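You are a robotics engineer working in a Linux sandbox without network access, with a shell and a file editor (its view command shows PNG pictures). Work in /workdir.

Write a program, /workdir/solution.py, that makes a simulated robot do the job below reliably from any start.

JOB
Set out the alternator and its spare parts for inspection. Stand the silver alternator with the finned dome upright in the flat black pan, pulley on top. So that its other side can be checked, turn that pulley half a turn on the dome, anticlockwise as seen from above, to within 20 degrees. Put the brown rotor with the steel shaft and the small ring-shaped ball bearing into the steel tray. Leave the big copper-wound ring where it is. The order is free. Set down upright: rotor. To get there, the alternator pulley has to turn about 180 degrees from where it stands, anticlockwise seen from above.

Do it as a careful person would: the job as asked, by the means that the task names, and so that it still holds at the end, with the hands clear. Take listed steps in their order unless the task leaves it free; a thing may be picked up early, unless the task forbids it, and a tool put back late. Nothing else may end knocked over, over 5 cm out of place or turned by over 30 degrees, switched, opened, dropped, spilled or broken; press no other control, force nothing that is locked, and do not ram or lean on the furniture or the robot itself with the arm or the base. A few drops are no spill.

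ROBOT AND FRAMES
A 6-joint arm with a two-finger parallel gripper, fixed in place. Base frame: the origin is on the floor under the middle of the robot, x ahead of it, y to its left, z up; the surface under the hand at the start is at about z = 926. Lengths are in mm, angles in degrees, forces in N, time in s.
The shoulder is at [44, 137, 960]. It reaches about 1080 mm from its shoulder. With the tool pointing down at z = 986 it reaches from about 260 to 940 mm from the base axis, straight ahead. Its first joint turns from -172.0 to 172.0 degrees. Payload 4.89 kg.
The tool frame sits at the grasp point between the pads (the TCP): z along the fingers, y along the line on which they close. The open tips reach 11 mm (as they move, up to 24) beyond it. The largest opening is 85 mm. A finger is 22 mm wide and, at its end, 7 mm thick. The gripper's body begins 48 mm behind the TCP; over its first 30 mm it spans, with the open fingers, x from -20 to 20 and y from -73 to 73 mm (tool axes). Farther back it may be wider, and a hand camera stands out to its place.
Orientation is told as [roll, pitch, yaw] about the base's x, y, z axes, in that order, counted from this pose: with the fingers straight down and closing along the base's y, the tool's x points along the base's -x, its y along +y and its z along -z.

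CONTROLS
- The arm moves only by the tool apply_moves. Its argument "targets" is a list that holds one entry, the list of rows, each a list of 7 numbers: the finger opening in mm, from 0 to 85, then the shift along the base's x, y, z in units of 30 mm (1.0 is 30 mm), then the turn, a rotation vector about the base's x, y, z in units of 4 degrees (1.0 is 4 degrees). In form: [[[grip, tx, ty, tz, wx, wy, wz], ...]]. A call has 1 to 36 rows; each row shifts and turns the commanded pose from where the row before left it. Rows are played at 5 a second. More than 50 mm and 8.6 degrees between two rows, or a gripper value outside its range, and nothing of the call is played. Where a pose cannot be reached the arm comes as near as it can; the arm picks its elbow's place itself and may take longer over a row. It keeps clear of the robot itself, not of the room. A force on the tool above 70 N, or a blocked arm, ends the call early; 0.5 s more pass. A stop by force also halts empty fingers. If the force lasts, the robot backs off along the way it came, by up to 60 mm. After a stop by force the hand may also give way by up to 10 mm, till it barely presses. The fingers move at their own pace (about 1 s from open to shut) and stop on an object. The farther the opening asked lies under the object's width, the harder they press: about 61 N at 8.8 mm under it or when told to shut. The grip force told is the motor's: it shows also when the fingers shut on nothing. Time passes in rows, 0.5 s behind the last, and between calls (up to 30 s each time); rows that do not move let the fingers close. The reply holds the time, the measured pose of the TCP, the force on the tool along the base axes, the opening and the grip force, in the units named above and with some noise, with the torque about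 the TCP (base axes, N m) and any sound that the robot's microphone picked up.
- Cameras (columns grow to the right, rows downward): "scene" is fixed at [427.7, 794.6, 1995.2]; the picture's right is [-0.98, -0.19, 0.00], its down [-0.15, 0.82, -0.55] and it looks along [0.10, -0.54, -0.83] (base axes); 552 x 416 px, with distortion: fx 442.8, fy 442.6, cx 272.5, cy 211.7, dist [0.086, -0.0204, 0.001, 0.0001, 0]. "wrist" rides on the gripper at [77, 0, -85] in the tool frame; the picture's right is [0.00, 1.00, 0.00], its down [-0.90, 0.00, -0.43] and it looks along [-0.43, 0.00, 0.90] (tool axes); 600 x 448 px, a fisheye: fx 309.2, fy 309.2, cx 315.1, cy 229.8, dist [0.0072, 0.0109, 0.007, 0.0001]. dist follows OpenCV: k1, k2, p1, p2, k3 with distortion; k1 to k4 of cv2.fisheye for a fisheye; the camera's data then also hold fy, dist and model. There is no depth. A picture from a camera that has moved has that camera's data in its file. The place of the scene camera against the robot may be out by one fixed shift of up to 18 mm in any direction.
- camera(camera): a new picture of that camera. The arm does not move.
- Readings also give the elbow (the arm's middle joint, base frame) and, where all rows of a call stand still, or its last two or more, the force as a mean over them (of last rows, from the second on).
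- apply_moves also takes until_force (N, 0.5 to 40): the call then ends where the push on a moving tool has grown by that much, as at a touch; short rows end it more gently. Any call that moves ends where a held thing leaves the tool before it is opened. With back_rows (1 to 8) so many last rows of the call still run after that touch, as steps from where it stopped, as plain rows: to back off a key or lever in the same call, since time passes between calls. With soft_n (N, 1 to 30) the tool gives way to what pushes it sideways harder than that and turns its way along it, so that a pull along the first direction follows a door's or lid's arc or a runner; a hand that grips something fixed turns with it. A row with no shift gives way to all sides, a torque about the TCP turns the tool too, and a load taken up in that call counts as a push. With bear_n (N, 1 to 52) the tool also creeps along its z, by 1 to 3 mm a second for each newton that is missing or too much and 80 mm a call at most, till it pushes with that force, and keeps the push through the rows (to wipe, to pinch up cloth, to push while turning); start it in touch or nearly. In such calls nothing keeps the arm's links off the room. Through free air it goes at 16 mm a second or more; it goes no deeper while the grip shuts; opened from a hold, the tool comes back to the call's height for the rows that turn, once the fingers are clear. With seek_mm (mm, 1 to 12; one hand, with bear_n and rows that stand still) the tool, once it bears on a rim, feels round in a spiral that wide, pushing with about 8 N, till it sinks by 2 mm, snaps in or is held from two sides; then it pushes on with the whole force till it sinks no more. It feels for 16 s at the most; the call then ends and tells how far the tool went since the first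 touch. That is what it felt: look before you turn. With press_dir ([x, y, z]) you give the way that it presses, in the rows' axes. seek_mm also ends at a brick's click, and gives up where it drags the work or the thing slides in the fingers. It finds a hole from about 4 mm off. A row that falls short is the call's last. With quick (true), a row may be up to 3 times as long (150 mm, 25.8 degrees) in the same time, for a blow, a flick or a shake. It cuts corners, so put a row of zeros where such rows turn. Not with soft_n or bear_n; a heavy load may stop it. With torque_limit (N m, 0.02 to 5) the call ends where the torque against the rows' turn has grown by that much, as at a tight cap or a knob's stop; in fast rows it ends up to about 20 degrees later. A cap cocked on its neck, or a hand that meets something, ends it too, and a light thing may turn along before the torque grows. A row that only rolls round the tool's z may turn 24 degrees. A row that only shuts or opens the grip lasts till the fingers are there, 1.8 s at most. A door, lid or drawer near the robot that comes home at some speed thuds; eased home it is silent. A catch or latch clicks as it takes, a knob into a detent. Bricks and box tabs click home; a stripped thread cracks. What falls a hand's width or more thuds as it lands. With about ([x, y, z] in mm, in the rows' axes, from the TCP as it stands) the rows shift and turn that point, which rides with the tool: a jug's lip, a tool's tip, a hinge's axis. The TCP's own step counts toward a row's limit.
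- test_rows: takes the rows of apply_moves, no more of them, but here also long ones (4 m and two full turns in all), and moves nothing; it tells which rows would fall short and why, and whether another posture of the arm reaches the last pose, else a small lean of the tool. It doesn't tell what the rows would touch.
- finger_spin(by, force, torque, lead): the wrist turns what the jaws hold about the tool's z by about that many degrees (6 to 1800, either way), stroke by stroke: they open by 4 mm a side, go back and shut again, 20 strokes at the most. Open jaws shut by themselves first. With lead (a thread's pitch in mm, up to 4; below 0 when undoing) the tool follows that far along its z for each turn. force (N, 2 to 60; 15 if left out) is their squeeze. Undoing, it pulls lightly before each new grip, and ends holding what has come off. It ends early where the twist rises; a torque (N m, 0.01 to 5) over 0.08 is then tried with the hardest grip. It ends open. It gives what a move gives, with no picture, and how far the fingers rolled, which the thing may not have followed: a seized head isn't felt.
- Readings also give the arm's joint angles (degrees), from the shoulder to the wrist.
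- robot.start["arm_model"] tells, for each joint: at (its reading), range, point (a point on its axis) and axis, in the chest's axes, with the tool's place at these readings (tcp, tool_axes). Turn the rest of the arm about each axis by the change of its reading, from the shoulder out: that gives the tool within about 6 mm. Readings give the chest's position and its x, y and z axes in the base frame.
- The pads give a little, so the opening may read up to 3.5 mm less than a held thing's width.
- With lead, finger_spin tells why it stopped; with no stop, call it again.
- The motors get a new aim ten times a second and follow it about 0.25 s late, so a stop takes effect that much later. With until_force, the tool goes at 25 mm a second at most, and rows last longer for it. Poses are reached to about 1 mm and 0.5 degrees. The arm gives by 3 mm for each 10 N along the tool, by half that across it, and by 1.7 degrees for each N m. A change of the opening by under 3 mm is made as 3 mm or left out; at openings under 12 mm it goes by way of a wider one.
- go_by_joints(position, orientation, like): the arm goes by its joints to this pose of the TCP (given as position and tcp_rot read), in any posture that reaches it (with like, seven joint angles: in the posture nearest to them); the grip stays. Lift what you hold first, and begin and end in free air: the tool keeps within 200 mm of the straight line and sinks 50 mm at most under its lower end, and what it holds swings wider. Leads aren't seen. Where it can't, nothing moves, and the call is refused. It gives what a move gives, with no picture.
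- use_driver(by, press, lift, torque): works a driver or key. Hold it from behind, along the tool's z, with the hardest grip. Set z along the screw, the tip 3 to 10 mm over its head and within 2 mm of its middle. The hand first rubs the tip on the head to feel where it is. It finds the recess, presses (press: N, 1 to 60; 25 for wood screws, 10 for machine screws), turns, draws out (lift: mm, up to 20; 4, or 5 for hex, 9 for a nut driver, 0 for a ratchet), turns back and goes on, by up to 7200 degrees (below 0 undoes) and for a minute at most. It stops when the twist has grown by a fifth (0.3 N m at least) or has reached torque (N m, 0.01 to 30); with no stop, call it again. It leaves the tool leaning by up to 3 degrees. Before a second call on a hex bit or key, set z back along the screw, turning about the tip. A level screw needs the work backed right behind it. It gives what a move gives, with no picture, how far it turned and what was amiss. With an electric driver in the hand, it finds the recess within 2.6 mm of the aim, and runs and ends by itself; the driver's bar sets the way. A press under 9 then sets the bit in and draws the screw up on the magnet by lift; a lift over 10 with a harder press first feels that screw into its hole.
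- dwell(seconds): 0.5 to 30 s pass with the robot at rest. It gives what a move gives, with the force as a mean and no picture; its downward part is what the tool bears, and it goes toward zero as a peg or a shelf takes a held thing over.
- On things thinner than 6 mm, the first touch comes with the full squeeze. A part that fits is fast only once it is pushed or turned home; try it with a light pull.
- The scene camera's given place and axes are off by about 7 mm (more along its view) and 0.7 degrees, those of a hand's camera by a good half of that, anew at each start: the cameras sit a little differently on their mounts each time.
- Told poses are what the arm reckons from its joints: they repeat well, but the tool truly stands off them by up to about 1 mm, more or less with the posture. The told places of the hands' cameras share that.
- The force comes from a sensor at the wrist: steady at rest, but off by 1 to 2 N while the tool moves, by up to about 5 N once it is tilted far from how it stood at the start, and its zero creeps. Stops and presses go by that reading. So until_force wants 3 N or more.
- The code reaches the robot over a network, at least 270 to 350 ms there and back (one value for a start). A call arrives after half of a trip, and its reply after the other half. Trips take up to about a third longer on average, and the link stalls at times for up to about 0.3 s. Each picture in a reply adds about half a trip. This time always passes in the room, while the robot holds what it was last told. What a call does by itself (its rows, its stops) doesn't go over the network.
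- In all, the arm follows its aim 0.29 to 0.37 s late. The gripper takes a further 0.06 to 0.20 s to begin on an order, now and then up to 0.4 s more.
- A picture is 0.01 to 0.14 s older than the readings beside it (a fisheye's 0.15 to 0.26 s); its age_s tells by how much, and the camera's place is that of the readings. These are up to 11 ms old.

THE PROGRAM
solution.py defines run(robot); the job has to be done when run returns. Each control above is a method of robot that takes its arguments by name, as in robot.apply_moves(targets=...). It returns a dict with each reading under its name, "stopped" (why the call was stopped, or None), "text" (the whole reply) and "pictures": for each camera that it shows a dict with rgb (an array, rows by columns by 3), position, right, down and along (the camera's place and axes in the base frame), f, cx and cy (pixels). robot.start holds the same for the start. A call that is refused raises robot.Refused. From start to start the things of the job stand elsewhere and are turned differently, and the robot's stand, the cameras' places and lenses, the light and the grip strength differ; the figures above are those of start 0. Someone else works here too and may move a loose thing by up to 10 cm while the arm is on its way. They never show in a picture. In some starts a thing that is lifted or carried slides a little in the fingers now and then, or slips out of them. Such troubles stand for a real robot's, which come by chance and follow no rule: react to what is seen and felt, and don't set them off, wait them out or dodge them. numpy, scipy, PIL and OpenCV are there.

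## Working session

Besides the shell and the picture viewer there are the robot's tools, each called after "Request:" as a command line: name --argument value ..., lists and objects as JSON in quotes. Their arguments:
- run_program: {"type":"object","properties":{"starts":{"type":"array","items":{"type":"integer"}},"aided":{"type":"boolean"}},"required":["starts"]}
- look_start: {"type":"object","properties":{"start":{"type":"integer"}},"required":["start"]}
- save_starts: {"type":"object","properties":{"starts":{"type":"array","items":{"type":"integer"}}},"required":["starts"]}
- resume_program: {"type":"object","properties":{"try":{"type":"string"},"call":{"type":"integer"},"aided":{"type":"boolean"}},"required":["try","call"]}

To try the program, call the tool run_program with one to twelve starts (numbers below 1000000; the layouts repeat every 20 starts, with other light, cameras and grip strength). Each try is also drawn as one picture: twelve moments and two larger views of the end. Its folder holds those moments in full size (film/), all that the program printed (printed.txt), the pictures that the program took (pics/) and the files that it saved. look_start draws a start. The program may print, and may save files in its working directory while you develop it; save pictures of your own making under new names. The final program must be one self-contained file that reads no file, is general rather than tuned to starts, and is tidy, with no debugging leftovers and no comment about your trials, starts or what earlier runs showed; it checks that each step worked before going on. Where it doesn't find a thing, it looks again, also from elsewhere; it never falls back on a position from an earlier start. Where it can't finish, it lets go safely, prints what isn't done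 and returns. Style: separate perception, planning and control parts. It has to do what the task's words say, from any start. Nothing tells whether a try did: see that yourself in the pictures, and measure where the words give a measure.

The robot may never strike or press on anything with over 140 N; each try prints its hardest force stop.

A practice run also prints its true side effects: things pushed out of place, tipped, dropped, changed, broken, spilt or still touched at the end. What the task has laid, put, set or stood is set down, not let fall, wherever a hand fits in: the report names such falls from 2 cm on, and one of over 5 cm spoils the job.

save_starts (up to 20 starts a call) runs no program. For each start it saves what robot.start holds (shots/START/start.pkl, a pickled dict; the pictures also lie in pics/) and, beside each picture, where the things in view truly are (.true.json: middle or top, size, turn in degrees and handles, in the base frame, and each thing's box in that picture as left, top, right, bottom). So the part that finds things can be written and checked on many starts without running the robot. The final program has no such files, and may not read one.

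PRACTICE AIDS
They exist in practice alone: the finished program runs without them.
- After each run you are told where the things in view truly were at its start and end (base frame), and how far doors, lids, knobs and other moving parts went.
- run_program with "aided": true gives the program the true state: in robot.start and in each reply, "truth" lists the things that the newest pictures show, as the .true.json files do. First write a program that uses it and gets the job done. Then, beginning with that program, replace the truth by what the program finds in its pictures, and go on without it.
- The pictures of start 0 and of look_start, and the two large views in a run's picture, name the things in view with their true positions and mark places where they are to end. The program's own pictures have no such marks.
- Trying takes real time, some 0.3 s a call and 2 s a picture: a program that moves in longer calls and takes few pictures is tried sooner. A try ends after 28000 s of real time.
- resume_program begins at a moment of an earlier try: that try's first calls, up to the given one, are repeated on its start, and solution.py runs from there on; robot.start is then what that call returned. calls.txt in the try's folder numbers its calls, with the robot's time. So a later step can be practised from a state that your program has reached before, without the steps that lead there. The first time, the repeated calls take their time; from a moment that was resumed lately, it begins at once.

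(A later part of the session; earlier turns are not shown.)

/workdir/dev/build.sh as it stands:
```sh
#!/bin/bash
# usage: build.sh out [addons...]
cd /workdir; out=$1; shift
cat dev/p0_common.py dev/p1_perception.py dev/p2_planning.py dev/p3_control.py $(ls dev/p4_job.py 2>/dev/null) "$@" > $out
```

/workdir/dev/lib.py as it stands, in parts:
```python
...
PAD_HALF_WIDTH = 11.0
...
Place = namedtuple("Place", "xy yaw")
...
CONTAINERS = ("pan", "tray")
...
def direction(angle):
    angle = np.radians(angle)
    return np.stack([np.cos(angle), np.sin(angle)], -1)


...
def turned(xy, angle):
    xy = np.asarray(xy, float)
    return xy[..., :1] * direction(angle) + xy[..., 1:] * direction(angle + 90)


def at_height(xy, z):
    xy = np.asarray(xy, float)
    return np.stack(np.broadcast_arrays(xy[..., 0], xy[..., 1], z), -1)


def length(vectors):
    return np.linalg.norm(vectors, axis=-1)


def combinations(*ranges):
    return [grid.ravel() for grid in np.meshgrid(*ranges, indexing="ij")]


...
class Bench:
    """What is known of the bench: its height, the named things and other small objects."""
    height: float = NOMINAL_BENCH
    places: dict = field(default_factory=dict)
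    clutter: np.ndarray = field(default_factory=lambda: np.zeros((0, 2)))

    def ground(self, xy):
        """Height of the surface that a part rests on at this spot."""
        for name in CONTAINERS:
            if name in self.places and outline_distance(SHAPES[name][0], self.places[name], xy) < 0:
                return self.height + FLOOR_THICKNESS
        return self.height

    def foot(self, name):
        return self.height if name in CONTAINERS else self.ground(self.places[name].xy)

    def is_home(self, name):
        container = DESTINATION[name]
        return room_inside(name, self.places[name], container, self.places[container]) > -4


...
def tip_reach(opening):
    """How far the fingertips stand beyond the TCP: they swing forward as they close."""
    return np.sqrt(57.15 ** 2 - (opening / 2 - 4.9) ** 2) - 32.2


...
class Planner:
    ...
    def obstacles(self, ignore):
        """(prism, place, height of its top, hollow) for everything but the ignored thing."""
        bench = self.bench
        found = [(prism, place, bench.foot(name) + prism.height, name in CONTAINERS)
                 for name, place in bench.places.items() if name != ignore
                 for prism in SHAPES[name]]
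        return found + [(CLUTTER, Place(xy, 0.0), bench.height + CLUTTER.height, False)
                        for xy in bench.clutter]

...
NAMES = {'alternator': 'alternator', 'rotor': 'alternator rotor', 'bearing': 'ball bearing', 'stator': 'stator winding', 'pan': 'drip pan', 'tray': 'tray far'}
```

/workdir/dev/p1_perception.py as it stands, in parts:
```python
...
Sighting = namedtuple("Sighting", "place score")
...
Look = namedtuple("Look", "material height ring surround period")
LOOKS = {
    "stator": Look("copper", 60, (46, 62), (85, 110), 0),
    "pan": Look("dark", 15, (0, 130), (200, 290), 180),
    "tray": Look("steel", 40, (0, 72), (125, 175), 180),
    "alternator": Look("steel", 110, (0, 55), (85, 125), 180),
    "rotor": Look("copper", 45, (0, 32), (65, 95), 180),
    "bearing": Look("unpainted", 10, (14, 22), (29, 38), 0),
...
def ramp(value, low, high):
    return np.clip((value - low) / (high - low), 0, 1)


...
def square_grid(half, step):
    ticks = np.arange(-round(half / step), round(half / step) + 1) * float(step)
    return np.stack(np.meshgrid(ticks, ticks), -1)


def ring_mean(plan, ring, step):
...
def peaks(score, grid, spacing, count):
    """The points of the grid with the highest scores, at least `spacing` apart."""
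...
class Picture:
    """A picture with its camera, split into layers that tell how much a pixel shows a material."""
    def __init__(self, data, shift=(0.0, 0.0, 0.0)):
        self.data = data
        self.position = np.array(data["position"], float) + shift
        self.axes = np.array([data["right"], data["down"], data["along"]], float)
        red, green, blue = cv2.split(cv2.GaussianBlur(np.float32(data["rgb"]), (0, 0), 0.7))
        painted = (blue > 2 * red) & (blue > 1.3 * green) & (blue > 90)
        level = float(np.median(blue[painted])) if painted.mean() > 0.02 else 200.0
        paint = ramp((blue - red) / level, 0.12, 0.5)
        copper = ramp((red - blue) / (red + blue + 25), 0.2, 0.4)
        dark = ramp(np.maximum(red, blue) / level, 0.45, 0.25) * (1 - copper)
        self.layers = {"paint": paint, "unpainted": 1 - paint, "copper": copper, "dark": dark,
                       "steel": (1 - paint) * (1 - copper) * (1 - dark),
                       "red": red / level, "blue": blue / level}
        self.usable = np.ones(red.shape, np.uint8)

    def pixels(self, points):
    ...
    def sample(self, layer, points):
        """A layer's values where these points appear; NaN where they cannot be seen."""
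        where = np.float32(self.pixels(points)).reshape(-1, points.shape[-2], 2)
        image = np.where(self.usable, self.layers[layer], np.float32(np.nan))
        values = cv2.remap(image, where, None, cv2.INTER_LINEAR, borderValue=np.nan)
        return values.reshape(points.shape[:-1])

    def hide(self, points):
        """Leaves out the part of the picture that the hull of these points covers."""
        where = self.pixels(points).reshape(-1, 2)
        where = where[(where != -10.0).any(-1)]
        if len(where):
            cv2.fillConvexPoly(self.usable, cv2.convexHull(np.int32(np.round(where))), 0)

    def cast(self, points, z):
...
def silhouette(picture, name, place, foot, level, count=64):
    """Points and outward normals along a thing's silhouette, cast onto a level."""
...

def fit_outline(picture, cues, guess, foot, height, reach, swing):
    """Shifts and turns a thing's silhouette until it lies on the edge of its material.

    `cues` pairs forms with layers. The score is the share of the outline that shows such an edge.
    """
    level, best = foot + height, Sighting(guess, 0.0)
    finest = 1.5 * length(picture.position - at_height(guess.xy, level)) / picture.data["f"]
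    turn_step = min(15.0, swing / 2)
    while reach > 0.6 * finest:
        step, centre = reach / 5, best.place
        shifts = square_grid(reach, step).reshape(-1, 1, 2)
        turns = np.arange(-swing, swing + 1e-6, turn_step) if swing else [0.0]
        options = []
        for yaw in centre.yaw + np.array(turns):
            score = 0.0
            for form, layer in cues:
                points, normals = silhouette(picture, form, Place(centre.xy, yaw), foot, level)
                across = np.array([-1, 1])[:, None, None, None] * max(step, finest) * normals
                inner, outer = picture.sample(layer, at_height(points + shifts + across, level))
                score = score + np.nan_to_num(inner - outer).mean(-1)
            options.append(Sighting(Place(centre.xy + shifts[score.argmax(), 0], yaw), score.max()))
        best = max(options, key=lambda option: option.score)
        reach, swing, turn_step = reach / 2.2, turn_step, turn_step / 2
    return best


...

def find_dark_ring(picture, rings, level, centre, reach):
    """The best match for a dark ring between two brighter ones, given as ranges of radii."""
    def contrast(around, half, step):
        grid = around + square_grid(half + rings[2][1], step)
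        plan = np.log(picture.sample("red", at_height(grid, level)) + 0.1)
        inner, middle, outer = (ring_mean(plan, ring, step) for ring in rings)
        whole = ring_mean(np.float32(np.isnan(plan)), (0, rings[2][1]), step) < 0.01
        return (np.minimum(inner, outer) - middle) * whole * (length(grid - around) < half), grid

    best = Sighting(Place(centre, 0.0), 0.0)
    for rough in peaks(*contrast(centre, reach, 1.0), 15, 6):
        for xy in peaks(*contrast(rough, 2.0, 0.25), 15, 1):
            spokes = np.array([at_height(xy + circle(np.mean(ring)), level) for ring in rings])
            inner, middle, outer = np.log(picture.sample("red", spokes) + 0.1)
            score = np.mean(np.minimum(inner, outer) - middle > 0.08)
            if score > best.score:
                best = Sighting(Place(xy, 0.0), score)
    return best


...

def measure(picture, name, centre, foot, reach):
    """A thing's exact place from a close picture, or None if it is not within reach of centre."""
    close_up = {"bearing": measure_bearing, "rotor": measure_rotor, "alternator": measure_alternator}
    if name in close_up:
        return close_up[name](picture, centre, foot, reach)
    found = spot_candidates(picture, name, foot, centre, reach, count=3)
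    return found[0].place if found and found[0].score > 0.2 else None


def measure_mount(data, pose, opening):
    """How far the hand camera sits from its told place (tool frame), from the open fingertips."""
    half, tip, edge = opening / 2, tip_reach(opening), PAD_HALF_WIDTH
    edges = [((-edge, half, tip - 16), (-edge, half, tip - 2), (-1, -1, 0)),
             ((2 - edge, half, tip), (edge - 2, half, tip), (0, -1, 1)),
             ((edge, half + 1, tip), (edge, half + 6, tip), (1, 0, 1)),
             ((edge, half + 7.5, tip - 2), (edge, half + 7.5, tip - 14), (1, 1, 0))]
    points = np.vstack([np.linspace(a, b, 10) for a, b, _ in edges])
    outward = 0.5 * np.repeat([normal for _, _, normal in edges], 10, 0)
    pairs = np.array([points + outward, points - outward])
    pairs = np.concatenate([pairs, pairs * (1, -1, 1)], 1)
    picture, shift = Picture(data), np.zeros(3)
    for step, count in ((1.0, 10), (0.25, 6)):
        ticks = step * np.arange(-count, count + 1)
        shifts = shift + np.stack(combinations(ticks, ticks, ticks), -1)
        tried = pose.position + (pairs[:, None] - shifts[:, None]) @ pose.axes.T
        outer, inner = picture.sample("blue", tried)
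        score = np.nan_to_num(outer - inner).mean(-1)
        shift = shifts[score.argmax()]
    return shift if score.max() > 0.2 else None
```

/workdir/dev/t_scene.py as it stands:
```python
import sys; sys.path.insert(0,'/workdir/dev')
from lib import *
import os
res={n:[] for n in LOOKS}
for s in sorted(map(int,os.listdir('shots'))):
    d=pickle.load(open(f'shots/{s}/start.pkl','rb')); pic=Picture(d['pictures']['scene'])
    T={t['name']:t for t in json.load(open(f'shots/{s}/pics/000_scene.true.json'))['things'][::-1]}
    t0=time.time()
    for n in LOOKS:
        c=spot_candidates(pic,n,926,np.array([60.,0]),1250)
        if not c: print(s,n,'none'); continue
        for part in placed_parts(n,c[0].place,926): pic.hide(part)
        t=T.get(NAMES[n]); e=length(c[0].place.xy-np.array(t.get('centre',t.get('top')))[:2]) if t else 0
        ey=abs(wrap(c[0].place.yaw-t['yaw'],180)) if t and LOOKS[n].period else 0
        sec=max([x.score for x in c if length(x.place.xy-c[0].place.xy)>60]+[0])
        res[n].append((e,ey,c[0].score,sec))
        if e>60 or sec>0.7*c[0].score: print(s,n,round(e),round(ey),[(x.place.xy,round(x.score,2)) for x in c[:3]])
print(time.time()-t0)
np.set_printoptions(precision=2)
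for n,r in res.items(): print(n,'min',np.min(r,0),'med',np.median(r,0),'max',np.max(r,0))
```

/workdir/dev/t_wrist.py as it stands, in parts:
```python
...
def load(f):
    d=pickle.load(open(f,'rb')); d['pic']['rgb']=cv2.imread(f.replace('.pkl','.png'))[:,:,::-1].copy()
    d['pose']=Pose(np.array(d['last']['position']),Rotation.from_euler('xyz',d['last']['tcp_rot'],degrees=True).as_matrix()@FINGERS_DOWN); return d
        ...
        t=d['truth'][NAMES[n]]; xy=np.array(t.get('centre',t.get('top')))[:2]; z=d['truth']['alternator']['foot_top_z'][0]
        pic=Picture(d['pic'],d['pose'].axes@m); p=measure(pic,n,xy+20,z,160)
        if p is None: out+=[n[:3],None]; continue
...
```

View /tmp/a.png

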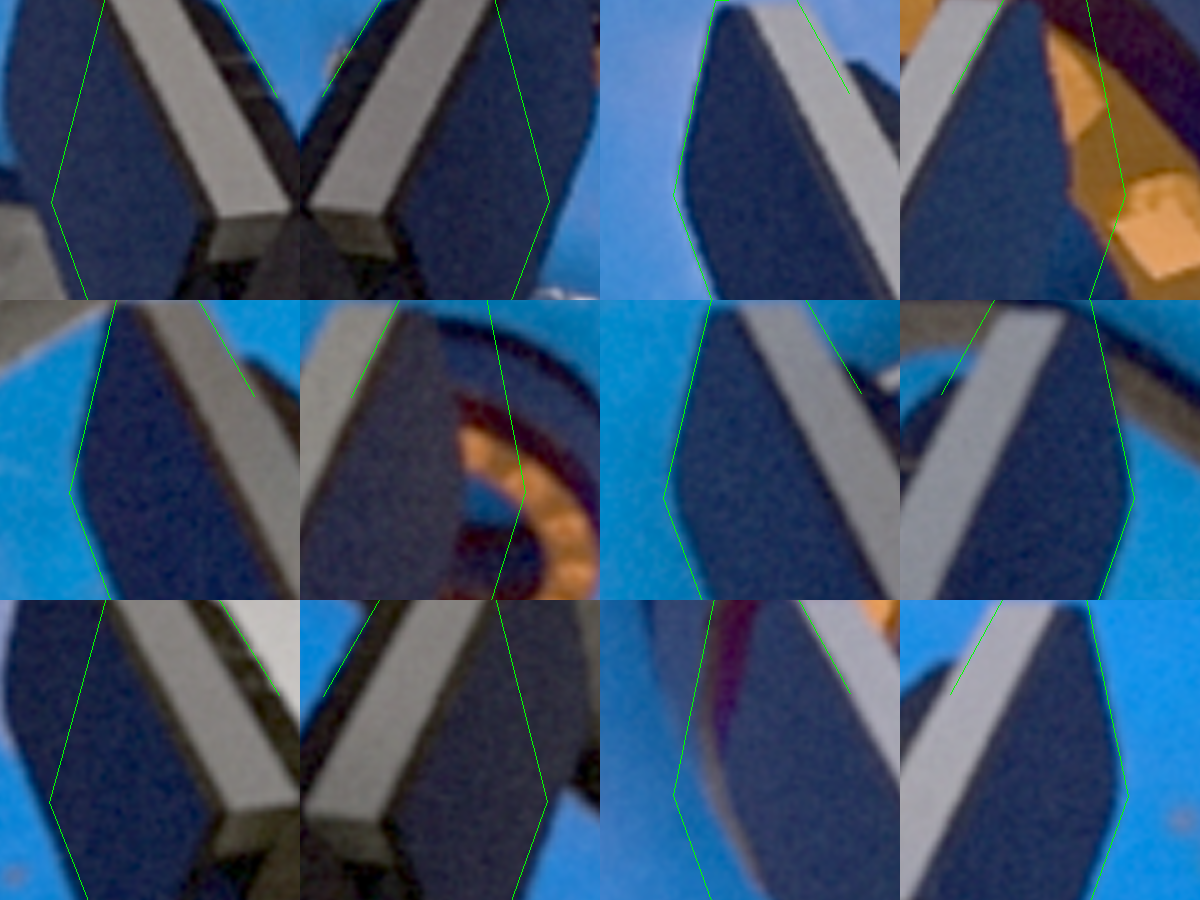

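```bash
cd /workdir; python3 - <<'E'
import re
s=open('dev/p1_perception.py').read()
i=s.index('def measure_mount')
s=s[:i]+'''def measure_mount(data, pose, opening):
    """The hand camera's true place in the tool frame, from the light side faces of the pads."""
    low = np.array([opening / 2 + 1.2, tip_reach(opening) - 37.5])
    size = np.array([6.2, 37.5])
    sides = [((0, 0.1), (0, 0.9), (1, 0)), ((1, 0.1), (1, 0.9), (-1, 0)),
             ((0.2, 0), (0.8, 0), (0, 1)), ((0.2, 1), (0.8, 1), (0, -2))]
    points = low + size * np.vstack([np.linspace(a, b, 8) for a, b, _ in sides])
    inward = np.repeat([normal for _, _, normal in sides], 8, 0)
    picture, shift = Picture(data), np.zeros(3)
    for step, count, band in ((0.8, 14, 1.0), (0.2, 6, 0.45)):
        pairs = np.insert([points + band * inward, points - band * inward], 0, PAD_HALF_WIDTH, -1)
        pairs = np.concatenate([pairs, pairs * (1, -1, 1)], 1)
        ticks = step * np.arange(-count, count + 1)
        shifts = shift + np.stack(combinations(ticks, ticks, ticks), -1)
        inner, outer = (picture.sample("red", pose.position + (side - shifts[:, None]) @ pose.axes.T)
                        for side in pairs)
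        score = np.nan_to_num((inner - outer) / (inner + 0.3)).clip(0).mean(-1)
        shift = shifts[score.argmax()]
    told = (picture.position - pose.position) @ pose.axes
    return told + shift if score.max() > 0.1 else None


'''
# pixel-space band and enclosure score
old=s[s.index('def fit_outline'):s.index('def find_dark_ring')]
new='''def edge_steps(picture, layer, outline, level, shifts, band):
    """How much a layer falls from inside to outside at each point of a shifted outline."""
    points, normals = outline
    here, outward, along = (picture.pixels(at_height(points + offset, level))
                            for offset in (0, normals, turned(normals, 90)))
    a, b = outward - here, along - here
    pixel = length(b) / np.maximum(np.abs(a[:, 0] * b[:, 1] - a[:, 1] * b[:, 0]), 1e-3)
    across = np.maximum(band, 2 * pixel)[:, None] * normals
    inner, outer = (picture.sample(layer, at_height(points + shifts + offset, level))
                    for offset in (-across, across))
    return np.nan_to_num(inner - outer)


def fit_outline(picture, cues, guess, foot, height, reach, swing):
    """Shifts and turns a thing's silhouette until it lies on the edge of its material.

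    `cues` pairs forms with layers. The score is the share of the outline that shows such an edge.
    """
    level, best = foot + height, Sighting(guess, 0.0)
    pixel = length(picture.position - at_height(guess.xy, level)) / picture.data["f"]
    turn_step = min(15.0, swing / 2)
    while reach > pixel:
        step, centre = reach / 5, best.place
        shifts = square_grid(reach, step).reshape(-1, 1, 2)
        turns = np.arange(-swing, swing + 1e-6, turn_step) if swing else np.zeros(1)
        options = []
        for yaw in centre.yaw + turns:
            score = 0.0
            for form, layer in cues:
                outline = silhouette(picture, form, Place(centre.xy, yaw), foot, level)
                score = score + edge_steps(picture, layer, outline, level, shifts, step).mean(-1)
            options.append(Sighting(Place(centre.xy + shifts[score.argmax(), 0], yaw), score.max()))
        best = max(options, key=lambda option: option.score)
        reach, swing, turn_step = reach / 2.2, turn_step, turn_step / 2
    return best


def enclosure(picture, name, place, foot):
    """How well paint borders a thing's silhouette all round; one or two sides count for little."""
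    level = foot + LOOKS[name].height
    outline = silhouette(picture, name, place, foot, level, 128)
    steps = edge_steps(picture, "unpainted", outline, level, 0.0, LOOKS[name].ring[1] / 10)
    facing = (direction(place.yaw + np.arange(0, 360, 90)) @ outline[1].T).clip(0) ** 2
    return np.sort(facing @ steps / facing.sum(1)) @ (0.25, 0.45, 0.2, 0.1)


def spot_candidates(picture, name, bench_height, centre, reach, count=6):
    """Rough places where a thing may stand on the painted bench, the likeliest first."""
    look = LOOKS[name]
    step = look.ring[1] / 8
    grid = centre + square_grid(reach + look.surround[1], step)
    plane = at_height(grid, bench_height + look.height)
    paint = picture.sample("paint", plane)
    material = ring_mean(picture.sample(look.material, plane), look.ring, step)
    if name == "bearing":
        material *= 0.5 + ramp(ring_mean(paint, (0, 7), step) - (1 - material), 0, 0.5)
    visible = ring_mean(np.float32(np.isfinite(paint)), look.surround, step)
    surround = ring_mean(paint, look.surround, step).clip(0) / np.maximum(visible, 0.5)
    likely = material ** 2 * surround * (length(grid - centre) < reach)
    found = []
    for xy in peaks(likely, grid, 1.5 * look.ring[1], count):
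        place, _ = fit_outline(picture, [(name, "unpainted")], Place(xy, 0.0), bench_height,
                               look.height, 0.6 * look.ring[1], look.period / 2)
        cell = np.unravel_index(length(grid - place.xy).argmin(), material.shape)
        score = enclosure(picture, name, place, bench_height) * material[cell]
        found.append(Sighting(place, score * np.sqrt(surround[cell])))
    return sorted(found, key=lambda sighting: -sighting.score)


'''
s=s.replace(old,new)
s=s.replace('''            cv2.fillConvexPoly(self.usable, cv2.convexHull(np.int32(np.round(where))), 0)
''','''            hull = cv2.convexHull(np.int32(np.round(where)))
            cv2.fillConvexPoly(self.usable, hull, 0)
            cv2.polylines(self.usable, [hull], True, 0, 2 * margin)
''').replace("def hide(self, points):","def hide(self, points, margin=1):")
open('dev/p1_perception.py','w').write(s)
t=open('dev/t_wrist.py').read().replace("Picture(d['pic'],d['pose'].axes@m)","Picture(d['pic'],d['pose'].position+d['pose'].axes@m-d['pic']['position'])")
open('dev/t_wrist.py','w').write(t)
t=open('dev/t_scene.py').read().replace("[(x.place.xy,round(x.score,2)) for x in c[:3]]","*['%s %.2f'%(x.place.xy,x.score) for x in c[:3]]").replace(">60]+",">120]+").replace("e>60","e>75")
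open('dev/t_scene.py','w').write(t)
E
dev/build.sh dev/lib.py dev/dbg.py; python3 dev/t_scene.py & python3 dev/t_wrist.py > /tmp/w.txt; wait; cat /tmp/w.txt
```

```text
2 alternator 690 32 [-271.1  436.4] 0.43 [-295.4  455. ] 0.42 [-222.2  395.3] 0.41
5 bearing 727 0 [236.9 232. ] 0.03 [236.7 228.2] 0.02 [  252.7 -1190.8] 0.02
6 bearing 686 0 [1030.8  550. ] 0.04 [1091.2  536.3] 0.04 [1118.7  572. ] 0.04
8 alternator 1019 27 [-470.6  197.7] 0.36 [-442.   195.5] 0.34 [-249.2  -28.6] 0.27
10 bearing 917 0 [ 527.8 -750.7] 0.02 [ 436.8 -745.2] 0.02 [ 361.6 -673.1] 0.00
12 tray 19 1 [ 575.1 -145.9] 0.24 [ 639.8 -827.6] 0.18 [ -14.7 -681.4] 0.08
12 bearing 399 0 [1011.5   17.8] 0.05 [937.2 354.8] 0.04 [ 913.  -100.5] 0.03
14 tray 695 52 [ 661.  -788.3] 0.23 [680.3 -87.9] 0.22 [1000.5 -848.2] 0.07
14 alternator 1332 2 [1195.6  400.3] 0.14 [ 623.  -288.1] 0.04 [ 821.4 -938.9] 0.02
20 alternator 826 35 [-352.3   -3.5] 0.30 [-464.4  -35.2] 0.23 [-134.4 -182.6] 0.22
22 alternator 1225 21 [-709.7  863.2] 0.08 [-843.1  723. ] 0.05 [-825.  635.] 0.05
29 tray 61 1 [ 616.5 -159.5] 0.20 [ 366.9 -837.4] 0.20 [ -41.8 -554.7] 0.08
35 tray 13 1 [ 525.6 -371.9] 0.29 [  35.2 -926.6] 0.20 [-318.1 -336. ] 0.09
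42 bearing 988 0 [-384.9 -261.3] 0.09 [  286.7 -1001. ] 0.07 [-421.9 -286.1] 0.06
47 bearing 773 0 [1090.  -541.2] 0.11 [1083.1 -603.5] 0.09 [857.5  49.5] 0.06
55 tray 76 2 [ 521.1 -460.7] 0.32 [ 138.2 -932.4] 0.17 [-233.1 -485.3] 0.10
2.1258695125579834
stator min [0.   0.   0.33 0.  ] med [0.   0.   0.72 0.02] max [37.35  0.    0.89  0.07]
pan min [3.77 0.06 0.3  0.01] med [13.49  0.41  0.49  0.06] max [44.97  1.75  0.93  0.26]
tray min [2.18 0.   0.2  0.08] med [15.33  0.75  0.54  0.17] max [694.56  52.5    0.95   0.3 ]
alternator min [1.12 0.12 0.08 0.02] med [20.71  3.31  0.64  0.08] max [1332.41   85.      0.9     0.4 ]
rotor min [2.53 0.   0.12 0.  ] med [14.39  1.25  0.32  0.  ] max [47.    6.    0.69  0.06]
bearing min [1.33 0.   0.02 0.  ] med [20.69  0.    0.52  0.05] max [988.46   0.     1.44   0.36]
   told [array([ 75.1,  -0.8, -84. ]), array([ 75.3,  -1. , -83.9]), array([ 75.7,  -1.4, -83.9])]
100 7 [ 77.7   1.  -90.1] [0.1 0.1 0.1] tra [ 1.6 -0.7] -0.1 bea [ 2.3 -0.9] bea [ 2.1 -0.6] rot [1.1 0. ] -0.4 alt [1.4 0.5] 0.0 nut 31 pan [ 3.  -1.6] -0.1
101 7 [ 79.2  -1.8 -86.2] [0.1 0.1 1.1] tra [ 1.8 -1.9] 0.4 bea [ 2.1 -3.1] bea [ 0.7 -1.9] rot [ 1.8 -2.5] 1.1 alt [ 1.  -1.6] 1.0 nut 29 pan [ 2.6 -1.7] 0.8
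102 7 [ 74.4  -1.7 -84.2] [0.1 0.1 1.2] tra [ 1.1 -1.2] -0.9 bea [ 0.7 -1.1] bea [ 0.2 -1. ] rot [-0.  -0.3] -0.5 alt [1.  0.2] 0.0 nut 30 pan [ 1.9 -0.6] -0.2
103 7 [ 75.8  -0.4 -83. ] [0.1 0.2 1.4] tra [-0.7  2. ] -0.4 bea [1.2 1. ] bea [0.7 0.4] rot [0.1 0.4] -0.6 alt [-0.2  0.5] 0.0 nut 30 pan [1.  4.5] -0.3
104 7 [ 79.7   3.5 -85.6] [0.1 0.1 1.1] tra [0.7 0.2] 0.2 bea [ 1.6 -0.2] bea [ 1.3 -0.3] rot [ 0.8 -0.7] 0.7 alt [ 0.7 -0. ] 1.0 nut 30 pan [1.5 1.8] 0.2
105 7 [ 79.5   5.3 -84.9] [0.1 0.1 1.2] tra [-2.3  1.1] -0.4 bea [-1.1  0.6] bea [-0.2  0.5] rot [-0.7  0.8] -0.3 alt [0.2 0.7] -1.0 nut 30 pan [-1.4  2.3] -1.3
106 7 [ 78.1  -4.1 -79.9] [0.1 0.2 0.8] tra [ 0.9 -1.4] -0.1 bea [ 2.  -1.9] bea [ 1.7 -1. ] rot [ 1.1 -0.8] 0.0 alt [ 0.  -0.2] 0.0 nut 29 pan [ 1.1 -2.4] 0.1
107 7 [ 74.3  -2.  -77.9] [0.1 0.1 1.2] tra [-0.2  0.6] -1.2 bea [ 0.8 -0.9] bea [ 0.3 -0.6] rot [0.8 0.3] -0.8 alt [0. 0.] -1.0 nut 31 pan [0.4 0.3] -0.1
110 7 [ 76.8   5.2 -76.6] [0.1 0.2 1.3] tra [0.3 0.4] 0.1 bea [ 0.9 -0.1] bea [ 0.  -0.2] rot [ 1.4 -0.2] -0.4 alt [-0.1  0.3] 0.0 nut 28 pan [-0.3  1.5] 0.3
112 7 [ 77.5  -1.5 -88.2] [0.1 0.1 1.5] tra [0.2 1.9] -0.6 bea [0.1 1.1] bea [0.1 1.2] rot [-0.1  0.5] 0.9 alt [-0.1 -0.3] 0.0 nut 29 pan [0.  0.6] -0.3
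114 7 [ 78.5   1.  -81.5] [0.1 0.1 1. ] tra [-0.9 -0.4] 0.0 bea [0.1 0.5] bea [0.8 0.2] rot [-0.3  0.5] -1.1 alt [-0.8 -1. ] 0.0 nut 30 pan [-1.8 -0.7] 0.1
117 7 [ 77.   -2.3 -89.4] [0.1 0.1 1. ] tra [-1.  -0.9] 0.6 bea [ 0.4 -0.8] bea [ 0.2 -0.8] rot [ 1.4 -1. ] 0.1 alt [-0.1 -0.6] 0.0 nut 31 pan [-1.6 -1.4] 0.5
```

```bash
cd /workdir; python3 - <<'E'
s=open('dev/p1_perception.py').read()
s=s.replace('''def spot_candidates(picture, name, bench_height, centre, reach, count=6):
    """Rough places where a thing may stand on the painted bench, the likeliest first."""
    look = LOOKS[name]
''','''def find_bench(picture, height, centre, reach):
    """The corners of the bench top: the hull of the largest painted area in plan."""
    grid = centre + square_grid(reach, 8)
    painted = np.uint8(picture.sample("paint", at_height(grid, height)) > 0.8)
    painted = cv2.morphologyEx(painted, cv2.MORPH_OPEN, np.ones((5, 5), np.uint8))
    labels, count = ndimage.label(painted * (length(grid - centre) < reach))
    if not count:
        return None
    largest = 1 + np.bincount(labels.ravel())[1:].argmax()
    return cv2.convexHull(np.float32(grid[labels == largest]))[:, 0]


def spot_candidates(picture, name, bench, centre, reach, count=6):
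    """Rough places where a thing may stand on the painted bench, the likeliest first."""
    look, bench_height = LOOKS[name], bench.height
''').replace('''(length(grid - centre) < reach)
    found = []
    for xy in peaks(likely''','''(length(grid - centre) < reach)
    likely[likely > 0.01] *= bench.inset(grid[likely > 0.01]) > -20
    found = []
    for xy in peaks(likely''').replace("look, bench_height = LOOKS[name], bench.height","look = LOOKS[name]").replace("bench_height","bench.height")
s=s.replace('''def measure(picture, name, centre, foot, reach):''','''def measure(picture, name, bench, centre, reach):''').replace("close_up[name](picture, centre, foot, reach)","close_up[name](picture, centre, bench.ground(centre), reach)").replace("spot_candidates(picture, name, foot,","spot_candidates(picture, name, bench,")
open('dev/p1_perception.py','w').write(s)
s=open('dev/p0_common.py').read()
s=s.replace('''np.zeros((0, 2)))
''','''np.zeros((0, 2)))
    corners: np.ndarray = None

    def inset(self, xy):
        """How far inside the bench's edge these spots lie."""
        if self.corners is None:
            return np.full(np.shape(xy)[:-1], np.inf)
        edges = np.roll(self.corners, -1, 0) - self.corners
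        inward = turned(edges, 90) / length(edges)[:, None]
        return (xy @ inward.T - (self.corners * inward).sum(-1)).min(-1)
''',1).replace("its height, the named things and other small objects","its height and edge, the named things and small clutter")
open('dev/p0_common.py','w').write(s)
s=open('dev/p1_perception.py').read()
a='''    "tray": Look("steel", 40, (0, 72), (125, 175), 180),
'''
s=s.replace(a,'').replace('''    "rotor": Look(''',a+'''    "rotor": Look(''')
open('dev/p1_perception.py','w').write(s)
t=open('dev/t_scene.py').read().replace("    t0=time.time()","    t0=time.time(); B=Bench(); B.corners=find_bench(pic,926,np.array([60.,0]),1400)").replace("pic,n,926,","pic,n,B,")
open('dev/t_scene.py','w').write(t)
t=open('dev/t_wrist.py').read().replace("measure(pic,n,xy+20,z,160)","measure(pic,n,Bench(z),xy+20,160)")
open('dev/t_wrist.py','w').write(t)
E
dev/build.sh dev/lib.py dev/dbg.py; python3 dev/t_scene.py > /tmp/s.txt & 
cat > /tmp/a.py <<'E'
import sys; sys.path.insert(0,'/workdir/dev')
from t_wrist import *
rows=[]
for r in ['103','112']:
    D=[load(f) for f in sorted(glob.glob(f'runs/005_start{r}/v*wrist.pkl'))]
    ms=[measure_mount(d['pic'],d['pose'],d['last']['width']) for d in D]; print(np.array(ms)[:,2])
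    row=[]; m=np.median(ms,0)
    for i in (0,1,3,5):
        d=D[i]; pic=Picture(d['pic'],d['pose'].position+d['pose'].axes@m-d['pic']['position']); h=d['last']['width']/2; t=tip_reach(2*h)
        y,z=np.meshgrid(h+np.arange(-5,15,0.1),t+5-np.arange(0,50,0.1))
        q=np.float32(pic.pixels(d['pose'].position+np.stack([0*y+11,y,z],-1)@d['pose'].axes.T))
        im=cv2.remap((255*(d['pic']['rgb'][:,:,::-1]/255)**0.6).astype(np.uint8),q,None,cv2.INTER_CUBIC)
        cv2.rectangle(im,(62,50),(124,425),(0,255,0),1); row.append(im)
    rows.append(np.hstack(row))
cv2.imwrite('/tmp/a.png',np.hstack(rows))
E
python3 /tmp/a.py; wait; cat /tmp/s.txt
```

```text
[-85.5 -85.4 -82.7 -82.5 -83.  -82.6 -85.5]
[-88.5 -88.2 -85.4 -85.2 -85.2 -88.4 -88.2]
2 alternator 778 49 [ 917.1 -213.4] 0.22 [ 245.3 1153.1] 0.19 [ 927.1 -233.8] 0.16
2 tray 1421 54 [ 236.1 1080.8] 0.30 [214.1 810.4] 0.20 [ 284.7 -445.9] 0.11
8 alternator 36 8 [451.3 587.1] 0.24 [ 928.5 -157.6] 0.22 [ 855.3 -138. ] 0.18
10 bearing 143 0 [738.4  35.6] 0.08 [ 376.3 -660. ] 0.04 [ 527.8 -750.7] 0.02
12 bearing 399 0 [1011.5   17.8] 0.05 [1036.4   34.4] 0.05 [937.2 354.8] 0.04
20 alternator 17 8 [385.5 342. ] 0.15 [1056.3 -104. ] 0.15 [954.  -80.8] 0.12
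22 alternator 793 27 [ 933.1 -219.3] 0.21 [414.2 401.2] 0.20 [ 895.4 -148.5] 0.19
22 tray 1398 29 [ 269.1 1072.1] 0.09 [347.7 437. ] 0.09 [259.1 817.6] 0.09
42 alternator 21 39 [396.6 380. ] 0.30 [ 888.9 -126. ] 0.24 [869.3 -89.6] 0.17
42 bearing 795 0 [  479.6 -1101.3] 0.26 [ 772.8 -515.9] 0.03 [1118.7 -464.8] 0.02
47 bearing 773 0 [1090.  -541.2] 0.11 [1083.1 -603.5] 0.09 [857.5  49.5] 0.06
55 tray 76 2 [ 521.1 -460.7] 0.32 [-233.1 -485.3] 0.10 [-246.5 -466.3] 0.10
2.265662670135498
stator min [0.   0.   0.33 0.  ] med [0.   0.   0.72 0.02] max [37.35  0.    0.89  0.07]
pan min [3.77 0.06 0.3  0.01] med [13.49  0.41  0.49  0.06] max [44.97  1.75  0.93  0.19]
alternator min [1.12 0.12 0.15 0.04] med [20.48  3.31  0.64  0.13] max [793.16  85.     0.9    0.24]
tray min [2.18 0.   0.09 0.06] med [15.48  0.69  0.53  0.07] max [1420.93   53.5     0.94    0.2 ]
rotor min [2.53 0.   0.12 0.  ] med [14.39  1.25  0.32  0.  ] max [47.    6.    0.69  0.06]
bearing min [1.33 0.   0.05 0.02] med [19.07  0.    0.52  0.06] max [794.82   0.     1.44   0.2 ]
```

View /tmp/a.png

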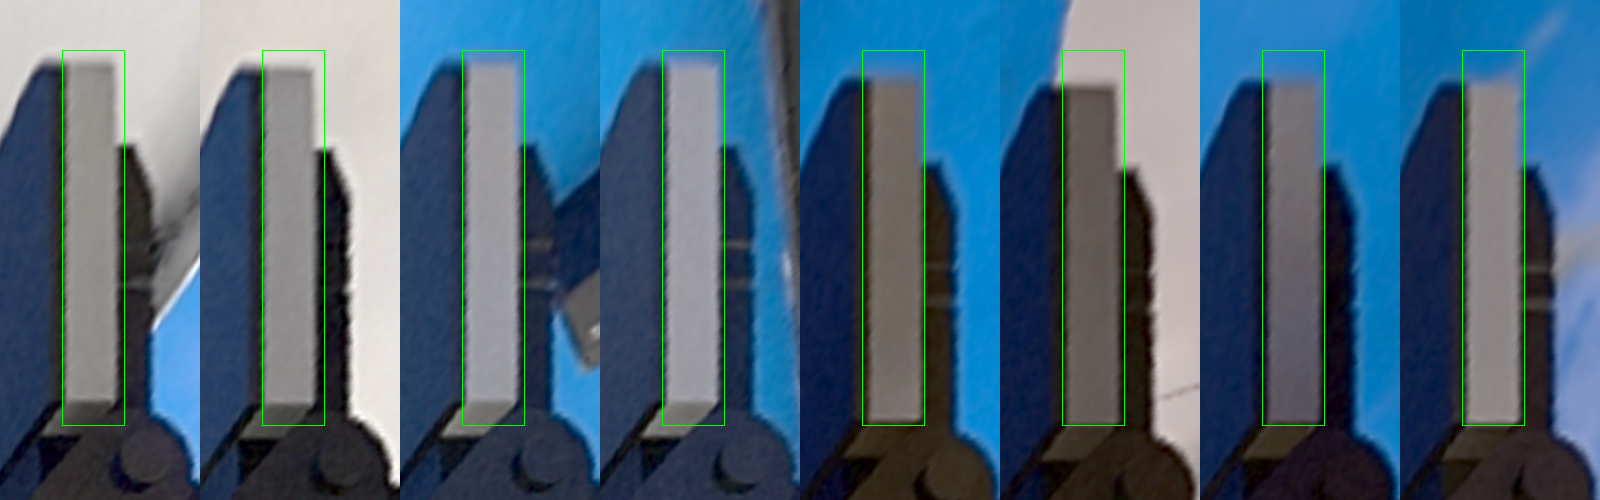

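```bash
cd /workdir; python3 - <<'E'
s=open('dev/p1_perception.py').read()
a='''    "alternator": Look("steel", 110, (0, 55), (85, 125), 180),
'''
s=s.replace(a,'').replace('''    "rotor": Look(''',a+'''    "rotor": Look(''').replace('"tray": Look("steel", 40, (0, 72)','"tray": Look("sheet", 40, (0, 66)')
s=s.replace('''        self.layers = {"paint": paint, "unpainted": 1 - paint, "copper": copper, "dark": dark,
                       "steel": (1 - paint) * (1 - copper) * (1 - dark),
''','''        steel = (1 - paint) * (1 - copper) * (1 - dark)
        detail = cv2.GaussianBlur(np.abs(red - cv2.GaussianBlur(red, (0, 0), 1.5)), (0, 0), 2)
        self.layers = {"paint": paint, "unpainted": 1 - paint, "copper": copper, "dark": dark,
                       "steel": steel, "sheet": steel * ramp(detail / level, 0.035, 0.012),
''')
s=s.replace("opening / 2 + 1.2, tip_reach(opening) - 37.5","opening / 2 + 1.5, tip_reach(opening) - 34.3").replace("[6.2, 37.5]","[5.0, 34.3]")
open('dev/p1_perception.py','w').write(s)
E
dev/build.sh dev/lib.py dev/dbg.py; python3 dev/t_scene.py > /tmp/s.txt & 
cat > dev/t_bias.py <<'E'
import sys; sys.path.insert(0,'/workdir/dev')
from t_wrist import *
AA=[];bb=[];miss={}
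for r in sorted(glob.glob('runs/005*')):
    D=[load(f) for f in sorted(glob.glob(r+'/v*wrist.pkl'))]
    M=np.array([measure_mount(d['pic'],d['pose'],d['last']['width']) for d in D]); m=np.median(M,0); A=[];b=[]
    for d in D:
        pic=Picture(d['pic'],d['pose'].position+d['pose'].axes@m-d['pic']['position']); z=d['truth']['alternator']['foot_top_z'][0]
        for n,h in (('bearing',13),('alternator',158),('rotor',45),('tray',40),('pan',20)):
            t=d['truth'][NAMES[n]]; xy=np.array(t.get('centre',t.get('top')))[:2]; P=at_height(xy,z+h); px=pic.pixels(P); ray=P-pic.position
            if not(60<px[0]<540 and 50<px[1]<250) or length(ray[:2])>-1.0*ray[2] or length(ray)>(400 if n not in CONTAINERS else 700): continue
            p=measure(pic,n,Bench(z),xy+20,160); miss.setdefault(n,[]).append(99 if p is None else length(p.xy-xy))
            if p is None or length(p.xy-xy)>7: print('   miss',r,n,px,length(ray),p and p.xy-xy); continue
            if n in('bearing','alternator'): A.append(np.c_[np.eye(2),-ray[:2]/ray[2]]@d['pose'].axes); b.append(p.xy-xy)
    print(r[-3:],m,M.std(0),len(A),np.linalg.lstsq(np.vstack(A),np.hstack(b),rcond=None)[0]); AA+=A; bb+=b
print(np.linalg.lstsq(np.vstack(AA),np.hstack(bb),rcond=None)[0]); print({n:(len(v),np.percentile(v,[50,90])) for n,v in miss.items()})
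E
python3 dev/t_bias.py; wait; cat /tmp/s.txt
```

```text
100 [ 77.1   1.  -86.6] [0.1 0.1 0.1] 3 [-18.4  -0.5 115. ]
101 [ 78.6  -1.8 -82.9] [0.1 0.1 0.2] 3 [-2.  -2.3 17.5]
102 [ 73.8  -1.7 -80.7] [0.1 0.1 0.1] 3 [  9.   -1.1 -51. ]
103 [ 75.3  -0.2 -81.9] [0.1 0.2 0.1] 3 [-0.5  0.7  5.9]
104 [ 79.2   3.5 -83.6] [0.1 0.1 0.1] 3 [ 1.1 -0.  -0.1]
105 [ 78.9   5.3 -83.4] [0.  0.1 0.1] 3 [-15.2  -1.1  78.9]
106 [ 77.5  -4.1 -78.7] [0.1 0.2 0.1] 3 [-2.7 -1.2 22.9]
   miss runs/005_start107 pan [123.4  86.1] 496.8399395097767 [-7.2  1.6]
107 [ 73.9  -1.9 -76.1] [0.1 0.1 0.1] 3 [ 0.5 -0.5 -1.6]
110 [ 76.3   5.3 -73.4] [0.1 0.1 0.1] 3 [-1.3 -0.1 10.8]
   miss runs/005_start112 pan [112.1 119.2] 507.7234143222064 [-6.3  4.6]
112 [ 77.1  -1.6 -84.8] [0.1 0.1 0. ] 3 [ 1.4  0.9 -4.4]
114 [ 78.    1.  -77.9] [0.1 0.1 0.1] 3 [-2.6  0.  17.3]
117 [ 76.5  -2.4 -85.9] [0.1 0.1 0.1] 3 [ 0.4 -0.8 -0.6]
[-0.5 -0.4  5.8]
{'tray': (16, array([2. , 5.1])), 'bearing': (24, array([1.1, 2.5])), 'rotor': (12, array([0.9, 2. ])), 'alternator': (12, array([0.8, 1.4])), 'pan': (18, array([3.2, 6.7]))}
2 alternator 789 36 [ 245.3 1153.1] 0.19 [325.9 706.8] 0.12 [383.7  47. ] 0.09
10 bearing 143 0 [738.4  35.6] 0.08 [ 376.3 -660. ] 0.04 [ 527.8 -750.7] 0.02
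12 bearing 399 0 [1011.5   17.8] 0.05 [1036.4   34.4] 0.05 [937.2 354.8] 0.04
20 alternator 17 8 [385.5 342. ] 0.15 [  473.6 -1081.6] 0.11 [  428.5 -1079.5] 0.08
42 bearing 795 0 [  479.6 -1101.3] 0.26 [ 772.8 -515.9] 0.03 [1118.7 -464.8] 0.02
47 bearing 773 0 [1090.  -541.2] 0.11 [1083.1 -603.5] 0.09 [857.5  49.5] 0.06
2.134272336959839
stator min [0.   0.   0.33 0.  ] med [0.   0.   0.72 0.02] max [37.35  0.    0.89  0.07]
pan min [3.77 0.06 0.3  0.01] med [13.49  0.41  0.49  0.06] max [44.97  1.75  0.93  0.19]
tray min [1.6  0.   0.17 0.05] med [15.18  0.69  0.53  0.07] max [60.15  2.5   0.95  0.28]
alternator min [1.12 0.12 0.15 0.01] med [20.06  3.31  0.64  0.07] max [788.99  85.     0.9    0.21]
rotor min [2.53 0.   0.12 0.  ] med [14.39  1.25  0.32  0.  ] max [47.    6.    0.69  0.06]
bearing min [1.33 0.   0.05 0.02] med [19.07  0.    0.52  0.05] max [794.82   0.     1.44   0.2 ]
```

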